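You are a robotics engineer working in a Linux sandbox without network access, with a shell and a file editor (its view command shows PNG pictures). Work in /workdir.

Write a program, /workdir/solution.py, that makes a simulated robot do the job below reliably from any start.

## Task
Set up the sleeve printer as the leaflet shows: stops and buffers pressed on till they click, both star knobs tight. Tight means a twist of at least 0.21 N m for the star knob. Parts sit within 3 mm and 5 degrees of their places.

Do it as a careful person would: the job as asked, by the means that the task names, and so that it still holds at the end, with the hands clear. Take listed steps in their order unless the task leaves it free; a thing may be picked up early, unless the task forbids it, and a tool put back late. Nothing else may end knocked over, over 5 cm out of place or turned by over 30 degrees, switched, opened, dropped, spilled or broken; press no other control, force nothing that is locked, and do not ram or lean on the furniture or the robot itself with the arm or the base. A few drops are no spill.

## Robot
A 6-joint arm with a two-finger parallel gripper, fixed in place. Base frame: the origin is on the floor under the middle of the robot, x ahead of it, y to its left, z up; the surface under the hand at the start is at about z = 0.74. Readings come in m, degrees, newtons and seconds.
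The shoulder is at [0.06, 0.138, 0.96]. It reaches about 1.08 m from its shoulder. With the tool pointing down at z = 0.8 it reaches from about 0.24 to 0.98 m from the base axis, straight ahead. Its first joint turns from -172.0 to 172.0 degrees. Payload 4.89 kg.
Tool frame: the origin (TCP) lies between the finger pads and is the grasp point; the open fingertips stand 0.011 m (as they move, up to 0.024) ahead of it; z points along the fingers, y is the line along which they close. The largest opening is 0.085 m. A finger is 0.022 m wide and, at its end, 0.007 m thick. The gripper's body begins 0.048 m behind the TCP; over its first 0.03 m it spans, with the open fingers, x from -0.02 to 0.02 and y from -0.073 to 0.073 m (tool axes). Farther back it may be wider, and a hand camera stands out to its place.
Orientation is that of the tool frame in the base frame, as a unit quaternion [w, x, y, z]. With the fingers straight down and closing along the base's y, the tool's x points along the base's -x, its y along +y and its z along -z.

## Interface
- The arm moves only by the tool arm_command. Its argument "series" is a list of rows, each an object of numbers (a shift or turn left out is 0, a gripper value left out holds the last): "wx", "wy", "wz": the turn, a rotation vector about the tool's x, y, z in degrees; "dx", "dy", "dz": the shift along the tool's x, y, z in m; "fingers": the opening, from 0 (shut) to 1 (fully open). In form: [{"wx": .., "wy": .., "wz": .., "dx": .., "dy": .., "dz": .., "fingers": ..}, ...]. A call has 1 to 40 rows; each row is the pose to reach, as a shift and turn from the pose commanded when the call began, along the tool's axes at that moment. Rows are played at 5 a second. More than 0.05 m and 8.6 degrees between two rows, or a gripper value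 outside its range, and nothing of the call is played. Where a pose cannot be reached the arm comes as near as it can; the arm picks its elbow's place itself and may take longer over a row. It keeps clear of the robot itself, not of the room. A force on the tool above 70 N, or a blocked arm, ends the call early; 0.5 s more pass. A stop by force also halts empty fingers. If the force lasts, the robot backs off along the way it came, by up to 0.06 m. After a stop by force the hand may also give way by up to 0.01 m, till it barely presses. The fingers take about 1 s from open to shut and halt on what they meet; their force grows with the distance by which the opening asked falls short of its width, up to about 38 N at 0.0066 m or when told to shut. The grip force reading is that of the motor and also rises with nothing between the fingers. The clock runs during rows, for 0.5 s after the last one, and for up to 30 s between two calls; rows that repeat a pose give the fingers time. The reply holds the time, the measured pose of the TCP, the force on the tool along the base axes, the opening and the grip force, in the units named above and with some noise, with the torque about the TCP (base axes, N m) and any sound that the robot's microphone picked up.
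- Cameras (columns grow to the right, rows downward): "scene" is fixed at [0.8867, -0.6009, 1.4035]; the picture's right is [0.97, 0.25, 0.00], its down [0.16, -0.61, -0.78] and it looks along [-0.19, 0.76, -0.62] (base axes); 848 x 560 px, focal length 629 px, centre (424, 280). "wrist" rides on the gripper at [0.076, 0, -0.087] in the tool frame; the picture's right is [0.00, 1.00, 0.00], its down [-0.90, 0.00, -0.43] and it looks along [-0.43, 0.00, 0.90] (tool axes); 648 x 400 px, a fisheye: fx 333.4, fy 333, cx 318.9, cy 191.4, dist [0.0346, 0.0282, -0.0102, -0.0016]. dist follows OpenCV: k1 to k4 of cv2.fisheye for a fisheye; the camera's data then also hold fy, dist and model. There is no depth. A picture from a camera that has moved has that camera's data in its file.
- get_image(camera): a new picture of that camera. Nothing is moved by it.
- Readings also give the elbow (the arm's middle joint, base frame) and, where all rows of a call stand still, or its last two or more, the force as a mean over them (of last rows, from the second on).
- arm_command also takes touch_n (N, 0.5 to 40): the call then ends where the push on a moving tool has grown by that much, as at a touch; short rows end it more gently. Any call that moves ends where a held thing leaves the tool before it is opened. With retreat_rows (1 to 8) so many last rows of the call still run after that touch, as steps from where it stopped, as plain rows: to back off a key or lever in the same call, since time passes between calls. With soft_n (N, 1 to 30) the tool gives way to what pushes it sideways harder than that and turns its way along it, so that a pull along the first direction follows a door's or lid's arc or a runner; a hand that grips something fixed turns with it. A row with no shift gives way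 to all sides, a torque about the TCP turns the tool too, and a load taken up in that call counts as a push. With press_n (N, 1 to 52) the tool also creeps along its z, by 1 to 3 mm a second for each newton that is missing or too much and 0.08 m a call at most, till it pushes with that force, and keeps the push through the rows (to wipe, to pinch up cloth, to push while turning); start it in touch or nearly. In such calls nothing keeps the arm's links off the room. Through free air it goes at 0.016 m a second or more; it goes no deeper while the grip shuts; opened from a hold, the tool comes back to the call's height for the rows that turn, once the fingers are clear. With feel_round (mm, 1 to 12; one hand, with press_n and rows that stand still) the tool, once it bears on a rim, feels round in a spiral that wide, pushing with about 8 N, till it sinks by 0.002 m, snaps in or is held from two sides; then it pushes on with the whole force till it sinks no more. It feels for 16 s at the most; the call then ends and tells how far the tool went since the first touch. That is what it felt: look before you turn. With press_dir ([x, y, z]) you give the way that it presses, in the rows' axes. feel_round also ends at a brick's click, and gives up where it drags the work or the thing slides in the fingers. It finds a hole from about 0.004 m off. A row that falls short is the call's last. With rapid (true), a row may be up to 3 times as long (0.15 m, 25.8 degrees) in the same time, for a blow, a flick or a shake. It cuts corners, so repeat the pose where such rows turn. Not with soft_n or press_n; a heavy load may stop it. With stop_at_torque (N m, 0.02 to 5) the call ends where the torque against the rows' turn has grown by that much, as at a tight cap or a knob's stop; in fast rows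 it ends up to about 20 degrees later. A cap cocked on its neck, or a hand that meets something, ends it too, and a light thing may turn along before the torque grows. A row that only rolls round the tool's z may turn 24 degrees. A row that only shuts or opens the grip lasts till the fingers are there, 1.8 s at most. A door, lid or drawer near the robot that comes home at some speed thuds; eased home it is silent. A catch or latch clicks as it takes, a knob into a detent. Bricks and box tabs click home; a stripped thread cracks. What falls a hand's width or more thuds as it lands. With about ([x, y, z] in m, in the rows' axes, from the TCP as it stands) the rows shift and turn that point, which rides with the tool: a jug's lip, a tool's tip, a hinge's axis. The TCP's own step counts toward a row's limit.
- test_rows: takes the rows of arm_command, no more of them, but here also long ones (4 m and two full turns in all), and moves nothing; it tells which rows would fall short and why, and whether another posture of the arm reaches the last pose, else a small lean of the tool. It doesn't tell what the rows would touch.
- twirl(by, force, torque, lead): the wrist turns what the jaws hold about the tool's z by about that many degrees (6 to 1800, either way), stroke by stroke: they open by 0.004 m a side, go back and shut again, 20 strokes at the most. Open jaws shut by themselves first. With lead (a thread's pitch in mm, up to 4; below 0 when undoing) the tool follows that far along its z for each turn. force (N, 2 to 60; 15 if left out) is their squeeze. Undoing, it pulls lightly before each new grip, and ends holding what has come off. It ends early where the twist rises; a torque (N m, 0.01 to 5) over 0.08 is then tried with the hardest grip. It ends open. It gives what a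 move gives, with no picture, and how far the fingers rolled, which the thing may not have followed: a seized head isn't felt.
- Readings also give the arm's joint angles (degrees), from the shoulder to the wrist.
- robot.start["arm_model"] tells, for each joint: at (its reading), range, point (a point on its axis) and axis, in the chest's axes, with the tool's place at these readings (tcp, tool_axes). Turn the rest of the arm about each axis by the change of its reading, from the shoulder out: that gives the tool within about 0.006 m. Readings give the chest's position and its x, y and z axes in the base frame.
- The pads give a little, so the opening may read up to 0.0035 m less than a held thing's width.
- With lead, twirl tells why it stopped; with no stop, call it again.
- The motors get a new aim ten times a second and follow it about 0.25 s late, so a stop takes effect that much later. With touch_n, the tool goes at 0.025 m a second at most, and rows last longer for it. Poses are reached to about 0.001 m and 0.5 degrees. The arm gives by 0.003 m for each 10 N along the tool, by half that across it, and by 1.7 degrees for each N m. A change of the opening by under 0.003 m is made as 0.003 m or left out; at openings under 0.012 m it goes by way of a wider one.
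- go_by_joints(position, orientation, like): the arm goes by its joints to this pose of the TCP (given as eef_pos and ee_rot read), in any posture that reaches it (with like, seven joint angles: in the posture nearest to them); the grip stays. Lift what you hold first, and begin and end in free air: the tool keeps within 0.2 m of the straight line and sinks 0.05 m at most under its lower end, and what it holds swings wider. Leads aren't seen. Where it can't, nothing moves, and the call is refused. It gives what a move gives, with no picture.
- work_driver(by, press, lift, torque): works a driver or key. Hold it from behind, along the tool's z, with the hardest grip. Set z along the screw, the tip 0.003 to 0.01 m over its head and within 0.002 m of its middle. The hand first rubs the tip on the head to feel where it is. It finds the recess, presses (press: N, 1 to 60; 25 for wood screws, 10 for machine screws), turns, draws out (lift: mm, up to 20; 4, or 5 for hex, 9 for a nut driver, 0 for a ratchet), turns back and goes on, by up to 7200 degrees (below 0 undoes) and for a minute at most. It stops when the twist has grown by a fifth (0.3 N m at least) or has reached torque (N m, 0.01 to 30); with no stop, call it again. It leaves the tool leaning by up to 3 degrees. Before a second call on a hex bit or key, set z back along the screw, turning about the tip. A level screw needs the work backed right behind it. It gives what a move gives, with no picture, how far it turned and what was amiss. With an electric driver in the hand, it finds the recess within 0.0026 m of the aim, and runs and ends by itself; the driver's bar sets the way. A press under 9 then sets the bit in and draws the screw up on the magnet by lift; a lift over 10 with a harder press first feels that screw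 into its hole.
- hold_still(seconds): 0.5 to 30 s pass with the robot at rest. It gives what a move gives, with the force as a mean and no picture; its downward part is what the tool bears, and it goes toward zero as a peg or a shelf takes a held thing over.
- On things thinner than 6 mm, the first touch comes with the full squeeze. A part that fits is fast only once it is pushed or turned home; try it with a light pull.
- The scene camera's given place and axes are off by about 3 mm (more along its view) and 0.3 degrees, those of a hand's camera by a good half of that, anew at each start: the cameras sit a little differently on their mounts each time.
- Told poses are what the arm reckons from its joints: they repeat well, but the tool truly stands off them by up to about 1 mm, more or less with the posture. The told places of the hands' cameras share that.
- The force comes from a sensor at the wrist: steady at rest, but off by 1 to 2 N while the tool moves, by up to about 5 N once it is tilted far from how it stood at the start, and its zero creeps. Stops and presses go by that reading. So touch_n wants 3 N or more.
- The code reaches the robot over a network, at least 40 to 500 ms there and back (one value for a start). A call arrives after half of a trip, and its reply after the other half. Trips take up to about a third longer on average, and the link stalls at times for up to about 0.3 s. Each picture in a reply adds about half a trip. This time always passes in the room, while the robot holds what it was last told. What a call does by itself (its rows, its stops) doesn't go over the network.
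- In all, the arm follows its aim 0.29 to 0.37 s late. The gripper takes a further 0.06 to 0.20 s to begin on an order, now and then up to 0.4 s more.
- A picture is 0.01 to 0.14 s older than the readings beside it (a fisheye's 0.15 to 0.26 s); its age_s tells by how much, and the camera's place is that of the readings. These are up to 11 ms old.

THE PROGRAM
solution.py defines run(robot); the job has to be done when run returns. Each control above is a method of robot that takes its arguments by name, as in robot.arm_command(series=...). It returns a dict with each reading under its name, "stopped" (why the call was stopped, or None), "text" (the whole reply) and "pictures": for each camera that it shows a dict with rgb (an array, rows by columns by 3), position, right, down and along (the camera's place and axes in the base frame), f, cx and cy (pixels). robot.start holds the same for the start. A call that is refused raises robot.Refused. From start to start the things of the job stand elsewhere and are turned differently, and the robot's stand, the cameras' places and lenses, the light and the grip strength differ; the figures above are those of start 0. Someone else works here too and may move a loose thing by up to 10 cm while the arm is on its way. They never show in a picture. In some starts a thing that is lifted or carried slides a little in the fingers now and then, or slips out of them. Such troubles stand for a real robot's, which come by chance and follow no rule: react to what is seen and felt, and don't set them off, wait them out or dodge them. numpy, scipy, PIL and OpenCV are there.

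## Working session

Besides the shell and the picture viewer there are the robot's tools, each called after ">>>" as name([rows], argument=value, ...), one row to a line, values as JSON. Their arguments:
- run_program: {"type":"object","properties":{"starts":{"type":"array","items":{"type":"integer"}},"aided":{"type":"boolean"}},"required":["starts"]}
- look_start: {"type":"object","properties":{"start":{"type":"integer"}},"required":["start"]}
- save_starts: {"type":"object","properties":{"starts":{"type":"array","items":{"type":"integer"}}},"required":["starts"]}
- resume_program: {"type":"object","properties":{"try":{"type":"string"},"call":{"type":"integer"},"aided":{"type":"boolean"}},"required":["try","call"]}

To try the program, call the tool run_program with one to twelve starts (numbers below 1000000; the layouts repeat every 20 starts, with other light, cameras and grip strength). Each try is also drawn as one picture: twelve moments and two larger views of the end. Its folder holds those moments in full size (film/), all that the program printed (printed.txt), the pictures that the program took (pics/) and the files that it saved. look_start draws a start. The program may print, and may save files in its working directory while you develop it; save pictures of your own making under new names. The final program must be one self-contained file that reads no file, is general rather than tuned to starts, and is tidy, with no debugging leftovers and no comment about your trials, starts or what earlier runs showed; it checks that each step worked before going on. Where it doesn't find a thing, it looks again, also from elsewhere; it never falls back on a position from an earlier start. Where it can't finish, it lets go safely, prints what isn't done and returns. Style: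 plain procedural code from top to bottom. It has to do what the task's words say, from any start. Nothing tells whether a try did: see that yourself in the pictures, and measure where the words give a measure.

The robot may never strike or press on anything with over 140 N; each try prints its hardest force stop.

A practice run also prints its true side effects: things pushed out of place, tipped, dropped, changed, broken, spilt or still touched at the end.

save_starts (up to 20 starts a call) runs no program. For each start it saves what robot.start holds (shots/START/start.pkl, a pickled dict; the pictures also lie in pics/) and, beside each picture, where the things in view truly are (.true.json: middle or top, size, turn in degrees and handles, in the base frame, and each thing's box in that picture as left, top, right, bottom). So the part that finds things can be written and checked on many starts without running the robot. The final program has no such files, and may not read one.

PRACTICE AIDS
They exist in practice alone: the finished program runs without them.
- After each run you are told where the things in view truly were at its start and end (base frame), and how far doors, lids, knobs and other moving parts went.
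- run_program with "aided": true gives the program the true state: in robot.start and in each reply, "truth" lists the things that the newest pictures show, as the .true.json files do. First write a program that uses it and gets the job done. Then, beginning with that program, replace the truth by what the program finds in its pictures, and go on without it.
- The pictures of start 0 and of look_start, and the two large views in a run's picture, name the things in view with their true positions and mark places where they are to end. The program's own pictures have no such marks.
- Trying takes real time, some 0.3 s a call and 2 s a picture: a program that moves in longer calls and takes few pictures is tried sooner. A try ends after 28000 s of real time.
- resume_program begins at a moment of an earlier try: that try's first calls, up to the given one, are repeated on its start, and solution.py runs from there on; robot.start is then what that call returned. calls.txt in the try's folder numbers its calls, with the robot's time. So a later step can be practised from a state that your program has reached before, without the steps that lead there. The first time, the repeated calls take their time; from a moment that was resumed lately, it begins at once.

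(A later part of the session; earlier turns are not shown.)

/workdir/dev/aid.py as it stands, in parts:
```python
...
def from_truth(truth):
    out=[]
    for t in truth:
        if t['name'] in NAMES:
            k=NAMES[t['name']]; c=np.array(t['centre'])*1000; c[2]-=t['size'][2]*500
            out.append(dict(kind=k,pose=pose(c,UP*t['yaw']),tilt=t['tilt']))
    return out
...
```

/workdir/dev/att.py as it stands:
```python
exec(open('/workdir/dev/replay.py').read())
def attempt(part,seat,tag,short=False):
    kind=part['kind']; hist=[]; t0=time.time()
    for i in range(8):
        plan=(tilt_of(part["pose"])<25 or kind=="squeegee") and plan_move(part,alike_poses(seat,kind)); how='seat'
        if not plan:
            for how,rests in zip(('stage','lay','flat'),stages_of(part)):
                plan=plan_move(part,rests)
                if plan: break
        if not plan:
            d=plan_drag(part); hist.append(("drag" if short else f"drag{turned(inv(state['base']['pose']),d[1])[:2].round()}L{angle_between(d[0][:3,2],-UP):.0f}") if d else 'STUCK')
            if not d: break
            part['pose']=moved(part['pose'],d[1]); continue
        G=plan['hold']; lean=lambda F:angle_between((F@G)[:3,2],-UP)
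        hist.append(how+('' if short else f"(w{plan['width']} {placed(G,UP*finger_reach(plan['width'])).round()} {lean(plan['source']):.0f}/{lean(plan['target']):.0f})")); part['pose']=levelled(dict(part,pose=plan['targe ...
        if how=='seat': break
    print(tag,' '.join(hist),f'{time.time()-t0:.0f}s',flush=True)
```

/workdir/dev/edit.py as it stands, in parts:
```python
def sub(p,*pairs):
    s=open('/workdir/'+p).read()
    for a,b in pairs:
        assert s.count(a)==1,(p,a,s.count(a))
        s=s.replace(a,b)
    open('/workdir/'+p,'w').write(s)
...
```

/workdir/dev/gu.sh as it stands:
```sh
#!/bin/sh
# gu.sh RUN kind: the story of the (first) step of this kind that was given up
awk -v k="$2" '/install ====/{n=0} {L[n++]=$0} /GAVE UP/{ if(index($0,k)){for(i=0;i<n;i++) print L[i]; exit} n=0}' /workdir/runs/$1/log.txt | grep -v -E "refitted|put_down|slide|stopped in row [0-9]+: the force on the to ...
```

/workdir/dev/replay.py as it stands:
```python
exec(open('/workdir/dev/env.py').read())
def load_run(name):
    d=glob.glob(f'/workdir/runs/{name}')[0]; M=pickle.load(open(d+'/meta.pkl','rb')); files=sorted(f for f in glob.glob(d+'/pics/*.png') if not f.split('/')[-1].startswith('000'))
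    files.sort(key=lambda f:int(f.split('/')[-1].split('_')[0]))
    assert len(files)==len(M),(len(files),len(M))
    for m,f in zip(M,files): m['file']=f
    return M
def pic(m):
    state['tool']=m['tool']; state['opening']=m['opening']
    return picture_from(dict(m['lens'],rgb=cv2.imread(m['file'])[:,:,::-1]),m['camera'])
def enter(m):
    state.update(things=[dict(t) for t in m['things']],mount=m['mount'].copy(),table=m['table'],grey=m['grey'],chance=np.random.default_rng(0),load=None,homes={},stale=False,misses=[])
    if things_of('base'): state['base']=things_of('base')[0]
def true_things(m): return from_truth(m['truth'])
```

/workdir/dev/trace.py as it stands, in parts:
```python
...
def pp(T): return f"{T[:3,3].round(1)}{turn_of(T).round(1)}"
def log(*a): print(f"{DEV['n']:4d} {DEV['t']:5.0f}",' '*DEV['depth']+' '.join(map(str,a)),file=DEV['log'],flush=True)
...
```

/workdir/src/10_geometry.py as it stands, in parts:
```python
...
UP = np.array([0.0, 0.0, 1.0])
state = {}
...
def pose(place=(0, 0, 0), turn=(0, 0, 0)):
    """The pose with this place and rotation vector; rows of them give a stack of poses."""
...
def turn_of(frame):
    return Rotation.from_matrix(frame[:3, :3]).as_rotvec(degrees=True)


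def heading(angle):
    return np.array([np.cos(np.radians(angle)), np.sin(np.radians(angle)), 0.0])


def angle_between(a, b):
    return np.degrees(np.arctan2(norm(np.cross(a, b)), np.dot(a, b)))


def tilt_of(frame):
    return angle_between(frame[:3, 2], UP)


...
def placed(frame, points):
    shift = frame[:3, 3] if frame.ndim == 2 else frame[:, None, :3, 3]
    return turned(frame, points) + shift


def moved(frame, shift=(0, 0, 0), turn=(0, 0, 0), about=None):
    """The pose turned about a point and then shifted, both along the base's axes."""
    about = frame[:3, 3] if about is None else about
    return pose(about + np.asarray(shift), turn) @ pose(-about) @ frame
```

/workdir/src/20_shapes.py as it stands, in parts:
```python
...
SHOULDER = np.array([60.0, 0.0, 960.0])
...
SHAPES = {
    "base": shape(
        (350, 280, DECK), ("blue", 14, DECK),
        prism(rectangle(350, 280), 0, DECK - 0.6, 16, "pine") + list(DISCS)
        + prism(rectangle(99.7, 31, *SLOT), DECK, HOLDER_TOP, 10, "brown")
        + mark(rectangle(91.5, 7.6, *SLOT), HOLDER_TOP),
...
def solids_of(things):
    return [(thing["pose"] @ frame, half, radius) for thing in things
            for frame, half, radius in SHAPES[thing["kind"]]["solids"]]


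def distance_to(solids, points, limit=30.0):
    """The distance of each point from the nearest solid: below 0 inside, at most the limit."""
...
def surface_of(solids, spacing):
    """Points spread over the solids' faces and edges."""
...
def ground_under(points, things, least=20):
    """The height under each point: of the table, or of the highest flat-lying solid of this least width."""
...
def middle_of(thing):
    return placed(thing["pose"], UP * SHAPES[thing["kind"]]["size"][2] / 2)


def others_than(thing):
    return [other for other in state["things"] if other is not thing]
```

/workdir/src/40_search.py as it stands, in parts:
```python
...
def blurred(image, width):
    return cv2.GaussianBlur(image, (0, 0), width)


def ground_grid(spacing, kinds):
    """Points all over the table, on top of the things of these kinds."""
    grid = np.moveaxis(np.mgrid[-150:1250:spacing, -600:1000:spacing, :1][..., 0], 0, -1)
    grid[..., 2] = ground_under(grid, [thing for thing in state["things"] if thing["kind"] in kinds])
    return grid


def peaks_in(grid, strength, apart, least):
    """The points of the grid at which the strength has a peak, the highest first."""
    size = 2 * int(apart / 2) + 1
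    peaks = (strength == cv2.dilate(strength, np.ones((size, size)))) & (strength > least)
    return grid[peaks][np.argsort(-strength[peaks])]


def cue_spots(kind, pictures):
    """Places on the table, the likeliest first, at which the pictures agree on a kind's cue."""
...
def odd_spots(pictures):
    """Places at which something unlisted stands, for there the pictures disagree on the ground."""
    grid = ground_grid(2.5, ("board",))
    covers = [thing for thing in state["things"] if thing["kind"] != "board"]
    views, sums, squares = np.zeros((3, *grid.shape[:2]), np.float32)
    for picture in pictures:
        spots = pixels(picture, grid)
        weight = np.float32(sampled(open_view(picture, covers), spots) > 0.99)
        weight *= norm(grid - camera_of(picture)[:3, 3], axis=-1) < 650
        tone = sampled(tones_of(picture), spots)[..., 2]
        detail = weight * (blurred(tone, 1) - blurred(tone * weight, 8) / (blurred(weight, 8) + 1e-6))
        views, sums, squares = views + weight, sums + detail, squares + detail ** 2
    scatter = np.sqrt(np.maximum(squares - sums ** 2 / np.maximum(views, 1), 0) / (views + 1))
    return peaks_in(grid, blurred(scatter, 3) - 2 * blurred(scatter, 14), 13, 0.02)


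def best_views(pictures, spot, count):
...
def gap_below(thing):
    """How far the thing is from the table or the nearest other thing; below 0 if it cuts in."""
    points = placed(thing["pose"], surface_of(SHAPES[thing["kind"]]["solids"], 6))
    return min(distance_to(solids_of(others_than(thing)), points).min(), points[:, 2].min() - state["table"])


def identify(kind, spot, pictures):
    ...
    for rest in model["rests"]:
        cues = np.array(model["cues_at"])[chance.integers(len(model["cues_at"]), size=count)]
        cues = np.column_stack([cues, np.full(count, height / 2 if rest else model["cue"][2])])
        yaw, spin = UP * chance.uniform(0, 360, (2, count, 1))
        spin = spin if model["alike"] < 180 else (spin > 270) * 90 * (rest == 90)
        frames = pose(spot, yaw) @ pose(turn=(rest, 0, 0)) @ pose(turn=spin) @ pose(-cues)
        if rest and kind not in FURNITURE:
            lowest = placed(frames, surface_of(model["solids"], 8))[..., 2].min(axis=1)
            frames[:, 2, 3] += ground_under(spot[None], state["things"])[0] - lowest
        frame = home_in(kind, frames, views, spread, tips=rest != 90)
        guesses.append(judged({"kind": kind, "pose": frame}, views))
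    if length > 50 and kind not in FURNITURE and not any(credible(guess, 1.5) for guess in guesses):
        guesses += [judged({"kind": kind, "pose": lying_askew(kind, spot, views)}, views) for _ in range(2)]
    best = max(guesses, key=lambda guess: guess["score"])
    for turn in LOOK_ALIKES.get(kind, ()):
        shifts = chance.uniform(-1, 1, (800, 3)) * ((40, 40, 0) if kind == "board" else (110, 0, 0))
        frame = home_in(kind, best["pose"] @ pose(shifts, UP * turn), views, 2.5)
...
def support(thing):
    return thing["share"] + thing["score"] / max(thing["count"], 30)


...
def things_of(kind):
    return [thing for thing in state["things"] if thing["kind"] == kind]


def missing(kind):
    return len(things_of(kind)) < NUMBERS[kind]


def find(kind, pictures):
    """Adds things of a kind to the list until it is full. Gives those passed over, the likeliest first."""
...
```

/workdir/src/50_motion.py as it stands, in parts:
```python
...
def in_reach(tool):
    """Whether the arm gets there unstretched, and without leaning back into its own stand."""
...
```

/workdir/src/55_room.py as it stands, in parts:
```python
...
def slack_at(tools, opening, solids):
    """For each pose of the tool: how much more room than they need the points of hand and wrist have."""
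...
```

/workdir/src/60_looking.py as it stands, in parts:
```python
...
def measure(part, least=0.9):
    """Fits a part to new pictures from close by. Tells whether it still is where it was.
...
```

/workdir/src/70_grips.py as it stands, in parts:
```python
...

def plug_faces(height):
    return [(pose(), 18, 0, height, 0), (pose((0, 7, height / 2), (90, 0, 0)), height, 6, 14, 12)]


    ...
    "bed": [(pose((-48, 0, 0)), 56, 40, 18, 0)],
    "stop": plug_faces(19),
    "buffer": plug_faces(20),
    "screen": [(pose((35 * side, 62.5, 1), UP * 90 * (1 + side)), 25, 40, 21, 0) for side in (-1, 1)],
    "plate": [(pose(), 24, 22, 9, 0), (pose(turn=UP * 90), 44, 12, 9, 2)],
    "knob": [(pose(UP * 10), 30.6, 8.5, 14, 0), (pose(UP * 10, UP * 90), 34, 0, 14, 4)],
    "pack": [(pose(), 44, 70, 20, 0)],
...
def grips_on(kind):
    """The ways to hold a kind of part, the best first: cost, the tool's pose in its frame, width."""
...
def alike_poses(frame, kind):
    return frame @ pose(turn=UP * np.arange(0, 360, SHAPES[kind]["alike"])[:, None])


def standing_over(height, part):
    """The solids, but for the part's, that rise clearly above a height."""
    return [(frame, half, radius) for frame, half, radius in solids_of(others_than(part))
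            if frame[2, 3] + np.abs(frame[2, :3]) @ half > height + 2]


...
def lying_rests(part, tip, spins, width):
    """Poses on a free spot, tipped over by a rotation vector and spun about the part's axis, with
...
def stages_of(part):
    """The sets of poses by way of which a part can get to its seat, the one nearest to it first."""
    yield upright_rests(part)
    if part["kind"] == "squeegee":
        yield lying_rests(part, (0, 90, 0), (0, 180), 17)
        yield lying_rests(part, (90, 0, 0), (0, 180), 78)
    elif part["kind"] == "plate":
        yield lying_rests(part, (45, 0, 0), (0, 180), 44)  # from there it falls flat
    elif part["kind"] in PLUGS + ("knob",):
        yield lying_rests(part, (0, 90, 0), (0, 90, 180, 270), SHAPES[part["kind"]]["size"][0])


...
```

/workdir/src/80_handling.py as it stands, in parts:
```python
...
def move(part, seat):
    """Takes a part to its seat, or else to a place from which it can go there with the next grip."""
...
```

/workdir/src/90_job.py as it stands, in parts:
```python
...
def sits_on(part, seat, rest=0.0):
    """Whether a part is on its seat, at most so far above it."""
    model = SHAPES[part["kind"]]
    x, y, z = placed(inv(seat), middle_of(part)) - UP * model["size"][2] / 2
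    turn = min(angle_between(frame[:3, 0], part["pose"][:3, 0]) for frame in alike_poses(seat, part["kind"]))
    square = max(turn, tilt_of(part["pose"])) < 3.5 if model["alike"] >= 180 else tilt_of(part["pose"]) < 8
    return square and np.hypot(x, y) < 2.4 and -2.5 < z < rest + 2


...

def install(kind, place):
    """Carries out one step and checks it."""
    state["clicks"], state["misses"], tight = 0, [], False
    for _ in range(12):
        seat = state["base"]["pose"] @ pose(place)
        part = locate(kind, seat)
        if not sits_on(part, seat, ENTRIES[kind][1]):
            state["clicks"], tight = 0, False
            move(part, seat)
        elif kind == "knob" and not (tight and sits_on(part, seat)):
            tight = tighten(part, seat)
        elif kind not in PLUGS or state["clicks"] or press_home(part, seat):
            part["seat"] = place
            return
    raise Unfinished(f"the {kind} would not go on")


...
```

```bash
cd /workdir && python3 - <<'EOF'
import glob,re,numpy as np
S={}
for f in glob.glob('runs/01[5-9]_*/log.txt')+glob.glob('runs/02*_*/log.txt'):
    L=open(f).read().split('\n')
    for i,l in enumerate(L):
        m=re.search(r'install ======== (\w+) done',l)
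        if m and m[1] in('bed','screen','plate','pack','squeegee') and 'sits_on True' in L[i-1]:
            v=[float(x) for x in re.findall(r'-?\d+\.?\d*',L[i-1].split('True')[1])][:6]
            sup=[re.search(r'sup ([-\d.]+)',x) for x in L[i-6:i] if 'refitted '+m[1] in x]
            S.setdefault(m[1],[]).append([np.hypot(*v[:2]) if abs(v[5])<90 or m[1]!='x' else 0,v[2],abs((v[5]+90)%180-90),float(sup[-1][1]) if sup else np.nan])
for k,v in S.items():
    v=np.array(v); print(k,len(v),'xy',np.sort(v[:,0])[-3:].round(1),'z',v[:,1].min(),v[:,1].max(),'turn',np.sort(v[:,2])[-4:].round(1),'sup',np.sort(v[:,3])[:4])
EOF
cat dev/edit.py; W=170 dev/gu.sh 022_start115 squeegee | head -30;  W=170 dev/gu.sh 022_start120 squeegee | head -30
```

```text
bed 72 xy [0.8 0.9 1. ] z -1.2 0.3 turn [0.3 0.3 0.3 0.3] sup [1.67 1.68 1.72 1.73]
screen 68 xy [1.3 1.4 2. ] z -0.3 1.0 turn [0.2 0.3 0.3 0.3] sup [1.43 1.44 1.45 1.45]
plate 126 xy [1.3 1.4 1.6] z -0.8 1.5 turn [0.9 1.  1.1 3.1] sup [1.11 1.12 1.16 1.16]
pack 61 xy [1.  1.  1.3] z -0.8 0.1 turn [0.3 0.4 0.4 0.5] sup [1.46 1.51 1.52 1.53]
squeegee 50 xy [1.7 1.9 2. ] z -1.3 0.2 turn [0.3 0.3 0.4 1. ] sup [1.45 1.5  1.51 1.52]
def sub(p,*pairs):
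    s=open('/workdir/'+p).read()
    for a,b in pairs:
        assert s.count(a)==1,(p,a,s.count(a))
        s=s.replace(a,b)
    open('/workdir/'+p,'w').write(s)
def between(p,start,end,new):
    s=open('/workdir/'+p).read(); a=s.index(start); b=s.index(end,a+1) if end else len(s)
    open('/workdir/'+p,'w').write(s[:a]+new+s[b:])
1054 install ======== pack done (9s)
1062 measure squeegee True [922.7 145.9 786.6] tilt 0.2 err [-0.3 0.9 -1.4] yaw 0.2 tilt 0.2/0 
1062 plan_move tip [ 0. 0. 49.] w 17 open 29 lean 0/0 roll 46/-35 to [120. -94. 29.6] 
1071 pick True w 16.7 F [0.9, -0.3, 0.6] off [ 0. 0. -0.1][ 0. -0.1 0. ] first 0.70 
1073 DROP squeegee 2 12 18 [ 123.7 -152.7 144.4][ 47.8 173.3 0.3]
1075 travel FAILED goal [793.4 259.3 874. ][-68.5 166.4 -0.2] at [837.8 220.9 883.9][-22.1 178.4 0.2] 
1075 insert False [ 4.9 -58.5 40.8][ 0.1 -0.2 -30.6] 
1086 measure squeegee False [922.7 145.9 786.6] tilt 0.2 err [ 40.7 -76.1 25.6] yaw -81.8 tilt 0.2/63 
1119 survey missing [] (8s)
1127 measure squeegee True [881.5 223.7 759.7] tilt 61.2 err [-0.5 1.7 -1.3] yaw 0.2 tilt 61.2/63 
1135 measure squeegee True [881.3 223.8 759.2] tilt 61.1 err [-0.7 1.8 -1.8] yaw 0.3 tilt 61.1/63 
1143 measure squeegee True [881.3 223.9 759.2] tilt 61.2 err [-0.7 1.9 -1.8] yaw 0.3 tilt 61.2/63 
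1151 measure squeegee True [881.2 223.7 759.4] tilt 61.1 err [-0.8 1.7 -1.6] yaw 0.2 tilt 61.1/63 
1159 measure squeegee True [881.2 223.8 759.3] tilt 61.2 err [-0.8 1.8 -1.7] yaw 0.2 tilt 61.2/63 
1167 measure squeegee True [881.4 223.9 759.5] tilt 61.0 err [-0.6 1.9 -1.5] yaw 0.2 tilt 61.0/63 
1175 measure squeegee True [881.5 223.8 759.4] tilt 61.0 err [-0.5 1.8 -1.6] yaw 0.3 tilt 61.0/63 
1183 measure squeegee True [881.4 223.8 759.3] tilt 61.1 err [-0.6 1.8 -1.7] yaw 0.2 tilt 61.1/63 
1191 measure squeegee True [881.5 224. 759.3] tilt 61.1 err [-0.5 2. -1.7] yaw 0.2 tilt 61.1/63 
1199 measure squeegee True [881.3 223.8 759.5] tilt 61.5 err [-0.7 1.8 -1.5] yaw 0.3 tilt 61.5/63 
1207 measure squeegee True [881.5 223.7 758.9] tilt 60.4 err [-0.5 1.7 -2.1] yaw 0.4 tilt 60.4/63 
1207 GAVE UP the squeegee would not go on
1497 install ======== pack done (9s)
1505 measure squeegee True [887.2 109.2 787.9] tilt 0.2 err [ 0.2 -0.8 -0.1] yaw -0.1 tilt 0.2/0 
1505 plan_move tip [ 0. 0. 49.] w 17 open 29 lean 0/0 roll 43/38 to [120. -94. 29.6] 
1512 pick True w 16.7 F [-0.1, -0.4, -2.2] off [ 0.2 0. -0.3][ 0. -0.1 0. ] first 0.62 
1514 DROP squeegee 2 9 14 [120.3 -94.9 162.4][ -0.1 179.7 -0.2]
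1516 travel FAILED goal [623. 64.1 873.7][ -68.9 -166.2 -0. ] at [622.6 63.4 902.3][ 68.7 166.1 -0.5] 
1516 insert False [ 0.7 -1.1 59.6][-0.2 -0.4 0.1] 
1526 measure squeegee False [887.2 109.2 787.9] tilt 0.2 err [228.2 39.2 -18.1] yaw 0.9 tilt 0.2/0 
1559 survey missing [] 
1567 measure squeegee True [658.2 70.2 805.8] tilt 0.3 err [-0.8 0.2 -0.2] yaw 0.2 tilt 0.3/0 
1567 plan_move tip [10.3 0. 49. ] w 17 open 29 lean 0/0 roll 39/37 to [120. -94. 29.6] 
1574 {} z 0.8708 F [-0.1, -0.1, -1.1] w 0.0 stopped in row 8: the held thing left the tool; the commanded pose is now the measured one
1574 pick False w 0.0 F [-0.1, -0.1, -1.1] off [-0.4 -0. 0.3][-0. 0.1 -0. ] first 0.70 
1584 measure squeegee True [659.4 67.5 805.4] tilt 0.4 err [-0.6 -0.5 -0.6] yaw -0.2 tilt 0.4/0 
1584 plan_move tip [-30.8 0. 49. ] w 17 open 29 lean 0/0 roll 42/40 to [120. -94. 29.6] 
1592 DROP squeegee 0 7 8 [112.8 -65.1 130. ][ -1.4 -179.7 0.2]
1594 pick False w 0.0 F [0.2, -0.1, -1.3] off [ 0.1 -0. 0.1][ 0. -0. 0.] first 0.67 
1604 measure squeegee False [659.4 67.5 805.4] tilt 0.4 err [ 7.4 -13.5 15.4] yaw -2.2 tilt 0.4/59 
1637 survey missing [] (7s)
1645 measure squeegee True [638.4 66.9 801.3] tilt 118.7 err [-13.6 -14.1 11.3] yaw -0.2 tilt 118.7/59 
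1650 {'press_n': 6} z 0.8348 F [0.1, -0.3, -0.9] w 0.0 
1661 measure squeegee False [612.4 51.9 801.3] tilt 118.7 err [-38.6 -29.1 11.3] yaw 0.8 tilt 118.7/58 
1696 survey missing [] 
1704 measure squeegee True [652.8 82.6 794.1] tilt 66.1 err [1.8 1.6 4.1] yaw 0.3 tilt 66.1/58 
1704 plan_move tip [30.8 1.5 39. ] w 78 open 85.3 lean 50/45 roll -140/7 to [ 298.6 -147.4 50.9] 
1713 pick False w 85.1 F [0.5, -0.9, -2.1] 
1723 measure squeegee True [651.2 80.8 791.5] tilt 62.6 err [ 0.2 -0.2 0.5] yaw -0.2 tilt 62.6/60 
1731 measure squeegee True [651.2 80.9 791.6] tilt 62.4 err [ 0.2 -0.1 0.6] yaw 0.2 tilt 62.4/60 
1739 measure squeegee True [651.2 80.9 791.5] tilt 62.5 err [ 0.2 -0.1 0.5] yaw -0.1 tilt 62.5/60 
1747 measure squeegee True [651.4 80.9 791.6] tilt 62.3 err [ 0.4 -0.1 0.6] yaw -0.1 tilt 62.3/60 
```

```bash
cd /workdir && cp -r src v/src_ctx6 && python3 - <<'EOF'
exec(open('dev/edit.py').read())
sub('src/70_grips.py',
 ('''def plug_faces(height):
    return [(pose(), 18, 0, height, 0), (pose((0, 7, height / 2), (90, 0, 0)), height, 6, 14, 12)]
''','''def end_faces(height):
    """The two ends of a round part, by which it can be taken out of a narrow place."""
    return pose((0, 7, height / 2), (90, 0, 0)), height, 6, 14, 12
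'''),
 ('''    "stop": plug_faces(19),
    "buffer": plug_faces(20),
''','''    "stop": [(pose(), 18, 0, 19, 0), end_faces(19)],
    "buffer": [(pose(), 18, 0, 20, 0), end_faces(20)],
'''),
 ('''(pose(UP * 10, UP * 90), 34, 0, 14, 4)],''','''(pose(UP * 10, UP * 90), 34, 0, 14, 4), end_faces(24)],'''),
 ('''        yield lying_rests(part, (0, 90, 0), (0, 90, 180, 270), SHAPES[part["kind"]]["size"][0])
''','''        width = SHAPES[part["kind"]]["size"][0]
        yield lying_rests(part, (0, 90, 0), (0, 90, 180, 270), width)
        yield lying_rests(part, (0, 180, 0), (0,), width)
'''))
sub('src/40_search.py',
 ('''    grid[..., 2] = ground_under(grid, [thing for thing in state["things"] if thing["kind"] in kinds])
''','''    grid[..., 2] = ground_under(grid, [thing for thing in state["things"] if thing["kind"] in kinds], 10)
'''),
 ('''ground_under(spot[None], state["things"])[0] - lowest''','''ground_under(spot[None], state["things"], 10)[0] - lowest'''),
 ('''    scatter = np.sqrt(np.maximum(squares - sums ** 2 / np.maximum(views, 1), 0) / (views + 1))
    return peaks_in(grid, blurred(scatter, 3) - 2 * blurred(scatter, 14), 13, 0.02)
''','''    scatter = np.sqrt(np.maximum(squares - sums ** 2 / np.maximum(views, 1), 0) / (views + 1))
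    spots = peaks_in(grid, blurred(scatter, 3) - 2 * blurred(scatter, 14), 13, 0.02)
    return spots[norm((spots - SHOULDER)[:, :2], axis=1) > 350]
'''))
sub('src/90_job.py',
 ('''    square = max(turn, tilt_of(part["pose"])) < 3.5 if model["alike"] >= 180 else tilt_of(part["pose"]) < 8
''','''    tilt = tilt_of(part["pose"])
    square = turn < 2.5 and tilt < 3.5 if model["alike"] >= 180 else tilt < 8
'''),
 ('''def install(kind, place):
    """Carries out one step and checks it."""
    state["clicks"], state["misses"], tight = 0, [], False
''','''def turned_plate(seat):
    """The plate under a knob's seat if it has been knocked askew since it was put on, else None."""
    plate = min(things_of("plate"), key=lambda plate: norm(middle_of(plate) - seat[:3, 3]))
    return plate if measure(plate) and not sits_on(plate, moved(seat, -UP * 9)) else None


def install(kind, place):
    """Carries out one step and checks it."""
    state["clicks"], state["misses"], tight = 0, [], False
'''),
 ('''            state["clicks"], tight = 0, False
            move(part, seat)
''','''            state["clicks"], tight = 0, False
            plate = kind == "knob" and turned_plate(seat)
            if plate:
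                install("plate", plate.pop("seat"))
            else:
                move(part, seat)
'''))
EOF
cat > dev/t29.py <<'EOF'
exec(open('/workdir/dev/att.py').read())
for r,kind,n,near,place in [('022_start113','knob',1712,(796,138),(-90,100.5,78)),('022_start113','knob',1765,(852,227),(-90,100.5,78)),('022_start118','knob',902,(690,30),(-90,100.5,78)),('022_start115','squeegee',1140,(882,222),(120,-94,29.6)),('022_start120','squeegee',1735,(651,81),(120,-94,29.6))]:
    M=load_run(r); m=[m for m in M if m['n']>=n][0]; enter(m); state['tool']=m['tool']
    part=min(things_of(kind),key=lambda t:norm(middle_of(t)[:2]-near))
    attempt(part,state['base']['pose']@pose(place),r+' '+kind)
EOF
sed -i "s/zip(('stage','lay','flat')/zip(('stage','lay','flat\/over')/" dev/att.py; python3 dev/t29.py
```

```text
022_start113 knob flat/over(w30.6 [ 0.  0. 20.] 0/0) lay(w30.6 [-4.  0. 14.] 45/45) stage(w30.6 [-4.  0. 13.] 45/45) seat(w30.6 [0. 0. 9.] 0/0) 8s
022_start113 knob flat/over(w30.6 [ 0.  0. 20.] 1/0) lay(w30.6 [-4.  0. 14.] 45/45) stage(w30.6 [-4.  0. 13.] 45/45) seat(w30.6 [0. 0. 9.] 0/0) 7s
022_start118 knob lay(w24 [ 4.  8. 12.] 1/0) stage(w34 [0. 0. 9.] 45/45) seat(w30.6 [0. 0. 9.] 0/0) 7s
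022_start115 squeegee STUCK 1s
022_start120 squeegee STUCK 1s
```

```bash
cd /workdir && cat > dev/t30.py <<'EOF'
exec(open('/workdir/dev/att.py').read())
for r,kind,n,near,place in [('022_start115','squeegee',1140,(882,222),(120,-94,29.6)),('022_start120','squeegee',1735,(651,81),(120,-94,29.6))]:
    M=load_run(r); m=[m for m in M if m['n']>=n][0]; enter(m); state['tool']=m['tool']
    part=min(things_of(kind),key=lambda t:norm(middle_of(t)[:2]-near))
    print(r, pp(inv(state['base']['pose'])@part['pose']) if 'pp' in globals() else '', part['pose'][:3,:3].round(2), norm((middle_of(part)-SHOULDER)[:2]))
    others, middle = others_than(part), middle_of(part)
    points = placed(part["pose"], surface_of(SHAPES[part["kind"]]["solids"], 6))
    aside = norm((points - middle)[:, :2], axis=1)
    standing = standing_over(points[(2 * aside + points[:, 2]).argmin(), 2], part)
    for turn in range(0,360,30):
        along=heading(turn_of(state["base"]["pose"])[2] + turn); shifts = along * np.arange(0, 140, 10)[:, None]
        print(turn, distance_to(standing, points + shifts[:, None], 35).min(axis=1).round().astype(int))
    best={}
    for cost,hold,width in grips_on(kind):
        for F in alike_poses(part['pose'],kind):
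            T=F@hold; lean=angle_between(T[:3,2],-UP)
            if lean<53:
                s=slack_at(T[None],min(width+6,85),solids_of(others)).min()
                key=(width,round(abs(T[2,1]),2),bool(in_reach(T)))
                best[key]=max(best.get(key,(-99,)),(round(s,1),round(lean)))
    print(best)
EOF
python3 dev/t30.py
```

```text
022_start115 [ 162.   -147.03    0.15] [ -6.33 -88.41 149.53] [[-0.8   0.3   0.53]
 [-0.61 -0.38 -0.7 ]
 [-0.01 -0.88  0.48]] 851.2766543010171
0 [  0   0   0   0   0   0   2   8   0  -8 -15 -23 -30 -30]
30 [  0  -2  -5  -5  -7 -10  -8  -1   4  -3  -9 -16 -23 -30]
60 [  0  -4  -7 -10 -13 -13 -13 -13 -13 -13 -13  -8  -5   0]
90 [  0  -5  -7 -11 -13 -13 -13 -13 -13 -13 -13 -13 -13 -13]
120 [  0  -4  -7 -10 -13 -13 -13 -13 -13 -13 -13 -13 -13 -13]
150 [  0  -2  -5  -5  -7 -10 -11 -13 -13 -13 -13 -13 -13 -13]
180 [0 0 0 0 0 0 0 0 0 0 0 0 0 0]
210 [ 0  0 -2 -4 -5 -4 -5 -5 -4 -5 -1  6 14 22]
240 [ 0 -1 -4 -4 -4 -5 -5 -5 -5 -5 -5 -5 -5 -5]
270 [ 0 -1 -3 -5 -5 -5 -5 -5 -5 -5 -5 -5 -5 -4]
300 [ 0  0 -2 -5 -5 -5 -5 -3  0  4  9 14 19 25]
330 [ 0  0  0 -2 -2  3 11 19 12  5 -1 -8 -8 -5]
{(78, np.float64(0.48), True): (np.float64(-4.7), 30), (78, np.float64(0.48), False): (np.float64(-6.9), 35)}
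022_start120 [124.78 -27.74  33.58] [62.23  4.87  2.22] [[ 0.76  0.34 -0.56]
 [-0.65  0.32 -0.69]
 [-0.05  0.88  0.46]] 596.7295818179288
0 [ 0  0  0  0  0  0  0  1  1  4 14 24 34 35]
30 [  0   0  -3  -5  -6  -8 -10  -8   0   6  14  23  31  35]
60 [  0  -2  -5  -8 -10 -10  -9  -9 -10 -10 -10 -10  -8  -4]
90 [  0  -3  -6 -10 -10 -10 -10 -10 -10 -10 -10 -10 -10 -10]
120 [  0  -2  -5  -8 -10 -10  -9 -10 -10  -8  -8  -8  -8  -7]
150 [  0   0  -3  -5  -7  -8 -10 -10  -9 -10 -10  -9 -10  -9]
180 [0 0 0 0 0 0 0 0 0 0 0 0 0 0]
210 [ 0 -1 -2 -4 -6 -7 -9 -9 -9 -9 -9 -9 -9 -9]
240 [ 0 -2 -5 -5 -5 -5 -8 -8 -8 -9 -1  5 14 22]
270 [ 0 -2 -5 -5 -5 -5 -5 -5 -5  3 13 23 33 35]
300 [ 0 -2 -5 -5 -5 -5 -5 -5 -5 -4  4 12 21 30]
330 [ 0 -1 -2 -4 -5 -5 -5 -4 -5 -5 -3  5 14 22]
{(78, np.float64(0.46), True): (np.float64(-3.5), 42)}
```

```bash
cd /workdir && cat > dev/t31.py <<'EOF'
exec(open('/workdir/dev/replay.py').read())
for r,kind,a,b in [('022_start116','stop',306,345),('022_start116','stop',400,438),('022_start116','stop',477,515)]:
    M=load_run(r); Q=[m for m in M if a<=m['n']<=b and m['camera']=='wrist']; last=[m for m in M if m['n']>b][0]
    T=max([t for m in Q for t in from_truth(m['truth']) if t['kind']==kind],key=lambda t:middle_of(t)[2]); c=middle_of(T)
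    enter(last); state['things']=[t for t in state['things'] if t['kind']!=kind or 'seat' in t]; pics=[pic(m) for m in Q[:14]]
    sp=np.array(cue_spots(kind,pics)+[np.zeros(3)]); d=norm((sp-c)[:,:2],axis=1); t0=time.time()
    d2=find(kind,pics); t=min(things_of(kind)+d2,key=lambda t:norm(middle_of(t)-c))
    print(r,kind,'rank',d.argmin(),round(d.min()),len(sp),'found',not missing(kind),'err',(middle_of(t)-c).round(1),f"tilt {tilt_of(t['pose']):.0f}/{T['tilt']} sup {support(t):.2f} col {t['colour']:.2f} gap {gap_below(t):.1f} {time.time()-t0:.0f}s",flush=True)
EOF
python3 dev/t31.py
```

```text
022_start116 stop rank 1 39 4 found False err [ 17.8 -20.1 -42.9] tilt 27/0 sup 1.05 col 0.23 gap -13.1 2s
022_start116 stop rank 1 39 4 found False err [ 21.2 -22.1 -36.5] tilt 19/0 sup 0.93 col 0.08 gap -12.0 2s
022_start116 stop rank 1 39 5 found False err [ 21.8 -21.9 -41.8] tilt 34/0 sup 0.82 col 0.11 gap -12.4 2s
```

```bash
cd /workdir && W=150 dev/gu.sh 022_start113 buffer | head -24; W=150 dev/gu.sh 022_start120 buffer | head -24; cat runs/022_start120/printed.txt | tail -5
```

```text
508 install ======== stop done (15s)
523 measure buffer True [820.4 -59.1 756.6] tilt 0.0 err [ 0.4 -0.1 0.6] tilt 0.0/0 
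523 plan_move tip [0. 0. 3.] w 18 open 30 lean 0/0 roll 3/3 to [-125. -24.5 27.4] 
532 pick True w 16.0 F [-0.5, 0.8, -1.3] off [-0.5 -0. 0.1][-0. 0.2 -0. ] first 0.74 
535 DROP buffer 3 3 5 [-124.8 -24.5 95. ][-89.5 156.1 -0.1]
537 travel FAILED goal [498.5 286.7 829.2][-23.5 178.3 0. ] at [499.2 286.6 835.3][ 23. -178.5 0.2] 
537 insert False [ 0.5 -0.3 40.1][-0.1 0.2 -0.3] 
554 measure buffer False [ 787. -122.2 756.1] tilt 0.0 err [-178. -196.2 0.1] tilt 0.0/0 
601 survey missing [] (25s)
615 measure buffer True [965.3 74.3 756.7] tilt 1.2 err [0.3 0.3 0.7] tilt 1.2/0 
615 plan_move tip [0. 0. 3.] w 18 open 30 lean 1/0 roll -6/-57 to [-125. -24.5 27.4] 
624 pick True w 16.0 F [-0.7, 0.2, -1.2] off [ 0.6 -0. -0.1][ 0. -0. 0.] first 0.59 
632 {'press_n': 9, 'feel_round': 3} z 0.8145 F [-0.1, 1.6, 5.9] w 0.0156 the tool went since the first touch: [0.0022, 0.0033, 0.0]
632 insert False [ 4.7 -1.7 19.5][-0.1 -0.3 -1.6] 
655 measure buffer True [ 786.6 -122.6 756.7] tilt 0.0 err [0.6 0.4 0.7] tilt 0.0/0 
655 plan_move tip [0. 0. 3.] w 18 open 30 lean 0/0 roll -6/63 to [-125. -24.5 27.4] 
664 pick True w 16.0 F [-0.6, 0.3, -0.6] off [ 0.1 -0. 0.6][-0. -0.1 0. ] first 0.75 
672 {'press_n': 9, 'feel_round': 3} z 0.8164 F [3.0, -3.9, 8.6] w 0.016 the tool went since the first touch: [-0.0012, 0.0004, -0.0008]
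672 insert False [-1.1 0.1 20.8][ 0.5 -0.9 0.4] 
697 measure buffer True [ 787.5 -122.5 756.4] tilt 0.0 err [0.5 0.5 0.4] tilt 0.0/0 
697 plan_move tip [0. 0. 4.5] w 18 open 30 lean 0/0 roll 7/-27 to [-125. -24.5 27.4] 
707 pick True w 16.0 F [-0.3, 0.7, -0.9] off [-0.5 -0. 0.4][ 0. -0. 0.] first 0.75 
722 {'press_n': 9, 'feel_round': 3} z 0.8169 F [-4.7, 3.4, 8.5] w 0.016 the tool went since the first touch: [0.0019, 0.0033, -0.001]
722 insert False [ 4.4 1.5 19.4][ 0.1 0.1 -0.9] 
640 install ======== buffer done (40s)
650 measure buffer True [499. 286.6 777.9] tilt 0.0 err [ 0. -0.4 0.9] tilt 0.0/0 
658 measure buffer True [498.8 286.7 777.7] tilt 0.0 err [-0.2 -0.3 0.7] tilt 0.0/0 
666 measure buffer True [498.9 286.7 777.6] tilt 0.0 err [-0.1 -0.3 0.6] tilt 0.0/0 
674 measure buffer True [499. 286.5 777.7] tilt 0.0 err [-0. -0.5 0.7] tilt 0.0/0 
682 measure buffer True [498.9 286.6 777. ] tilt 0.0 err [-0.1 -0.4 0. ] tilt 0.0/0 
690 measure buffer True [498.8 286.5 777.5] tilt 0.0 err [-0.2 -0.5 0.5] tilt 0.0/0 
698 measure buffer True [498.8 286.6 777.3] tilt 0.0 err [-0.2 -0.4 0.3] tilt 0.0/0 
706 measure buffer True [498.9 286.4 777.4] tilt 0.0 err [-0.1 -0.6 0.4] tilt 0.0/0 
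714 measure buffer True [498.9 286.7 777.2] tilt 0.0 err [-0.1 -0.3 0.2] tilt 0.0/0 
722 measure buffer True [498.9 286.5 777.4] tilt 0.0 err [-0.1 -0.5 0.4] tilt 0.0/0 
730 measure buffer True [499. 286.7 777.7] tilt 0.0 err [-0. -0.3 0.7] tilt 0.0/0 
738 measure buffer True [498.8 286.5 777.5] tilt 0.0 err [-0.2 -0.5 0.5] tilt 0.0/0 
738 GAVE UP the buffer would not go on
gave up the buffer would not go on
gave up the squeegee would not go on
The printer is set up.
```

```bash
cd /workdir && sed -E 's/ +/ /g' runs/022_start120/log.txt | awk '$1+0>=500 && $1+0<=668' | cut -c1-210; cat src/50_motion.py
```

```text
 565 1371 travel FAILED goal [133.9 -52.7 860.6][ 26.1 148. -7. ] at [249.1 -42.1 884.2][168. 27.3 -3.9] 
 570 1385 travel FAILED goal [ 37. 470.7 899.5][ 61.6 169.1 0. ] at [169.6 246.7 892.9][-140.1 -102.4 1.6] 
 571 1386 travel FAILED goal [ 62.7 409.5 899.5][ 115.7 -137.9 -0. ] at [169.3 247.2 892.8][-139.3 -103.4 1.6] 
 572 1387 travel FAILED goal [102.8 462.3 899.5][177.3 31.3 0. ] at [169.3 247.2 892.8][-139.4 -103.2 1.6] 
 572 1387 survey missing ['buffer'] (30s)
 580 1406 refitted buffer views 3 ok False sup 0.82 share 0.50 n 131 col 0.42 moved 2.7 
 580 1406 measure buffer False [498.8 286.7 779. ] tilt 0.0 err [-340.2 321.7 23. ] tilt 0.0/0 
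 593 1433 refitted buffer views 3 ok True sup 1.89 share 0.94 n 135 col 1.00 moved 0.4 
 593 1433 measure buffer True [839.4 -34.8 756.6] tilt 0.0 err [0.4 0.2 0.6] tilt 0.0/0 
 593 1433 plan_move tip [0. 0. 3.] w 18 open 30 lean 0/0 roll 1/3 to [-125. -24.5 27.4] 
 602 1456 pick True w 16.0 F [0.0, -0.5, -0.9] off [-0.5 0. 0.4][ 0. 0.2 -0. ] first 0.74 
 612 1476 slide buffer True [ 0. -0. 0.1] -0.0 err [-0.3 -0.3 0. ] tilt 0.3/1
 613 1480 > arm_command {'touch_n': 5} z 0.8052 F [-0.1, -0.4, -0.3] T [0.06, 0.0, 0.0] w 0.0176 stopped in row 15: the force on the tool changed by as much as was asked; the commanded pose now lies on the row'
 614 1486 > arm_command {'press_n': 9, 'feel_round': 3} z 0.7967 F [0.5, 0.5, 0.1] T [0.13, 0.02, 0.01] w 0.0176 the tool went since the first touch: [-0.0006, -0.001, 0.0002] | stopped in row 5: it sank and be
 614 1486 let_go at [ 0.2 -0.4 1.3][ 0.5 -0.8 -0.5] F [0.5, 0.5, 0.1]
 616 1490 insert True 
 626 1514 refitted buffer views 3 ok True sup 1.92 share 0.95 n 135 col 1.00 moved 0.6 
 626 1514 measure buffer True [498.8 286.2 778.5] tilt 0.0 err [-0.2 0.2 0.5] tilt 0.0/0 
 634 1530 refitted buffer views 3 ok True sup 1.93 share 0.95 n 135 col 1.00 moved 0.2 
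 634 1530 measure buffer True [499. 286.3 778.6] tilt 0.0 err [-0. 0.3 0.6] tilt 0.0/0 
 634 1530 sits_on True [ 0.3 -0.2 1.1][ 0. -0. 28.3] 
 638 1543 > arm_command {'touch_n': 5} z 0.8126 F [0.0, -0.5, 0.0] T [0.09, 0.02, 0.02] w 0.0 stopped in row 7: the force on the tool changed by as much as was asked; the commanded pose now lies on the row's li
 639 1547 > arm_command {'press_n': 20} z 0.8112 F [-4.7, -1.8, 20.0] T [0.01, 0.16, 0.04] w 0.0 heard: snap
 640 1548 press_home True 
 640 1548 install ======== buffer done (40s)
 650 1572 refitted buffer views 3 ok True sup 1.89 share 0.90 n 135 col 1.00 moved 0.8 
 650 1572 measure buffer True [499. 286.6 777.9] tilt 0.0 err [ 0. -0.4 0.9] tilt 0.0/0 
 650 1572 plan_move none 
 650 1572 plan_move none 
 650 1572 plan_move none 
 658 1602 refitted buffer views 3 ok True sup 1.89 share 0.90 n 135 col 1.00 moved 0.3 
 658 1602 measure buffer True [498.8 286.7 777.7] tilt 0.0 err [-0.2 -0.3 0.7] tilt 0.0/0 
 658 1602 plan_move none 
 658 1602 plan_move none 
 658 1602 plan_move none 
 666 1631 refitted buffer views 3 ok True sup 1.93 share 0.93 n 135 col 1.00 moved 0.1 
 666 1631 measure buffer True [498.9 286.7 777.6] tilt 0.0 err [-0.1 -0.3 0.6] tilt 0.0/0 
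 666 1631 plan_move none 
 666 1631 plan_move none 
 666 1631 plan_move none 
# ---------------------------------------------------------------- the arm

FULL_OPENING = 85.3


def note(reply):
    """Keeps the readings of a reply."""
    w, x, y, z = reply["ee_rot"]
    turn = Rotation.from_quat([x, y, z, w]).as_rotvec(degrees=True)
    state["tool"] = pose(np.array(reply["eef_pos"]) * 1000, turn)
    state["opening"] = reply["width"] * 1000
    state["clicks"] += "snap" in reply["text"]
    return reply


def told_camera(raw):
    return frame_of(np.array(raw["position"]) * 1000, raw["right"], raw["along"])


def picture_from(raw, camera="wrist"):
    picture = {"smooth": cv2.GaussianBlur(raw["rgb"].astype(np.float32), (0, 0), 0.6), "lens": raw,
               "tool": state["tool"], "opening": state["opening"]}
    if camera == "scene":
        picture.update({"fixed at": told_camera(raw), "grey": grey_in([picture])})
    return picture


def take_picture(camera="wrist"):
    return picture_from(state["robot"].get_image(camera=camera)["pictures"][camera], camera)


def wrist_joints(place, along):
    """Where the wrist's three joints are when the tool is at a place and points along a direction."""
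    last = place - 242 * along
    reach = (last - SHOULDER)[:2]
    across = heading(np.degrees(np.arctan2(reach[1], reach[0]) + np.arccos(min(1.0, 133.4 / norm(reach)))))
    middle = last - 100 * unit(np.cross(along, across))
    return np.array([middle - 133.4 * across, middle, last])


def wrist_axis(place, along):
    _, middle, last = wrist_joints(place, along)
    return unit(last - middle)


def roll_of(tool):
    ahead = wrist_axis(tool[:3, 3], tool[:3, 2])
    return np.degrees(np.arctan2(ahead @ tool[:3, 1], -ahead @ tool[:3, 0]))


def in_reach(tool):
    """Whether the arm gets there unstretched, and without leaning back into its own stand."""
    x, y, z = wrist_joints(tool[:3, 3], tool[:3, 2])[0] - SHOULDER
    stretch = norm([x, y, z])
    if not (185 < stretch < 808 and abs(roll_of(tool)) < 165):
        return False
    upper_arm = np.arcsin(z / stretch) + np.arccos((425 ** 2 + stretch ** 2 - 392 ** 2) / (2 * 425 * stretch))
    return np.degrees(upper_arm) < np.interp(np.degrees(np.arctan2(y, x)), (10, 35, 60), (118, 102, 95))


def way_between(start, end, step):
    """Poses from one to the other: eased at both ends, clear of the stand, never past the wrist's stop."""
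    rolls = roll_of(start), roll_of(end)
    swing = angle_between(start[:3, 2], end[:3, 2]) + abs(rolls[1] - rolls[0])
    swing += angle_between(*(wrist_axis(tool[:3, 3], tool[:3, 2]) for tool in (start, end)))
    count = int(np.ceil(1.3 * max(norm(end[:3, 3] - start[:3, 3]) / step, swing / (step / 6), 0.5)))
    nearest = min(480, *(norm((tool[:3, 3] - SHOULDER)[:2]) for tool in (start, end)))
    way = []
    for share in np.arange(1, count + 1) / count:
        share -= 0.3 * np.sin(2 * np.pi * share) / (2 * np.pi)
        between = start + (end - start) * share
        outward, along = (between[:3, 3] - SHOULDER) * [1, 1, 0], unit(between[:3, 2])
        place = between[:3, 3] + unit(outward) * max(0, nearest - norm(outward))
        roll = rolls[0] + (rolls[1] - rolls[0]) * share
        way.append(frame_of(place, -wrist_axis(place, along), along) @ pose(turn=UP * roll))
    return way


def row_of(change, opening=None):
    values = np.r_[change[:3, 3] / 1000, turn_of(change)]
    row = dict(zip(("dx", "dy", "dz", "wx", "wy", "wz"), values.tolist()))
    if opening is not None:
        row["fingers"] = float(np.clip(opening / FULL_OPENING, 0, 1))
    return row


def command(changes, opening=None, **options):
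    """Plays changes of the tool's pose, given along the tool's own axes."""
    return note(state["robot"].arm_command(series=[row_of(change, opening) for change in changes], **options))


def follow(way, opening=None):
    """Goes through the poses and comes to rest. Tells whether nothing stopped the arm."""
    steps = []
    for before, after in zip([state["tool"]] + way, way):
        change = inv(before) @ after
        count = int(max(norm(change[:3, 3]) / 43, norm(turn_of(change)) / 7)) + 1
        shares = np.arange(1, count + 1)[:, None] / count
        steps += list(before @ pose(change[:3, 3] * shares, turn_of(change) * shares))
    while steps:
        part, steps = steps[:18], steps[18:]
        part += [] if steps else part[-1:] * 2
        stopped = command([inv(state["tool"]) @ tool for tool in part], opening)["stopped"]
        off = inv(state["tool"]) @ part[-1]
        if stopped or norm(off[:3, 3]) > 6 or norm(turn_of(off)) > 1.5:
            return False
    return True


def shift_by(shift, step=15.0, opening=None, **options):
    """Moves straight, along the base's axes, and keeps the tool's direction as it is."""
    count = int(np.clip(np.ceil(norm(shift) / step), 1, 38))
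    along = np.asarray(shift) @ state["tool"][:3, :3]
    return command([pose(along * min(i / count, 1)) for i in range(1, count + 3)], opening, **options)


def set_opening(opening):
    return command([pose()] * 3, opening)


def settle_at(tool, point=(0, 0, 0), tolerance=0.3, turn_tolerance=0.6):
    """Brings a point of the tool close to where it is at the given pose, sideways and in turn.

    The arm leaves out corrections that are finer than its smallest step, so each one is made
    by way of a short detour, until the reading is good."""
    for attempt in range(14):
        turn = turn_of(tool @ inv(state["tool"]))
        shift = placed(tool, point) - placed(state["tool"], point)
        askew = abs(turn[2]) > turn_tolerance or norm(turn[:2]) > 0.5
        slack = 1 + attempt / 10
        if norm(shift) > 30 or norm(turn) > 6:
            return False
        if not askew and norm(shift[:2]) < tolerance * slack and abs(shift[2]) < 1.5:
            return True
        turn = turn * (np.abs(turn) > [0.3, 0.3, turn_tolerance])
        shift, turn = (v - np.clip(v, -limit, limit) / 2 for v, limit in ((shift, 0.5), (turn, 0.25)))
        side = heading(137.5 * attempt) * (2.2 + 0.37 * (attempt % 4))
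        swing = UP * (abs(turn[2]) > 0) * (1.1 + 0.17 * (attempt % 5)) * (-1) ** attempt
        now = state["tool"]
        detour, goal = (inv(now) @ moved(now, shift + side * far, turn + swing * far, placed(now, point))
                        for far in (1, 0))
        if command([detour, goal, goal, goal])["stopped"]:
            return False
    return norm(shift) < 2
```

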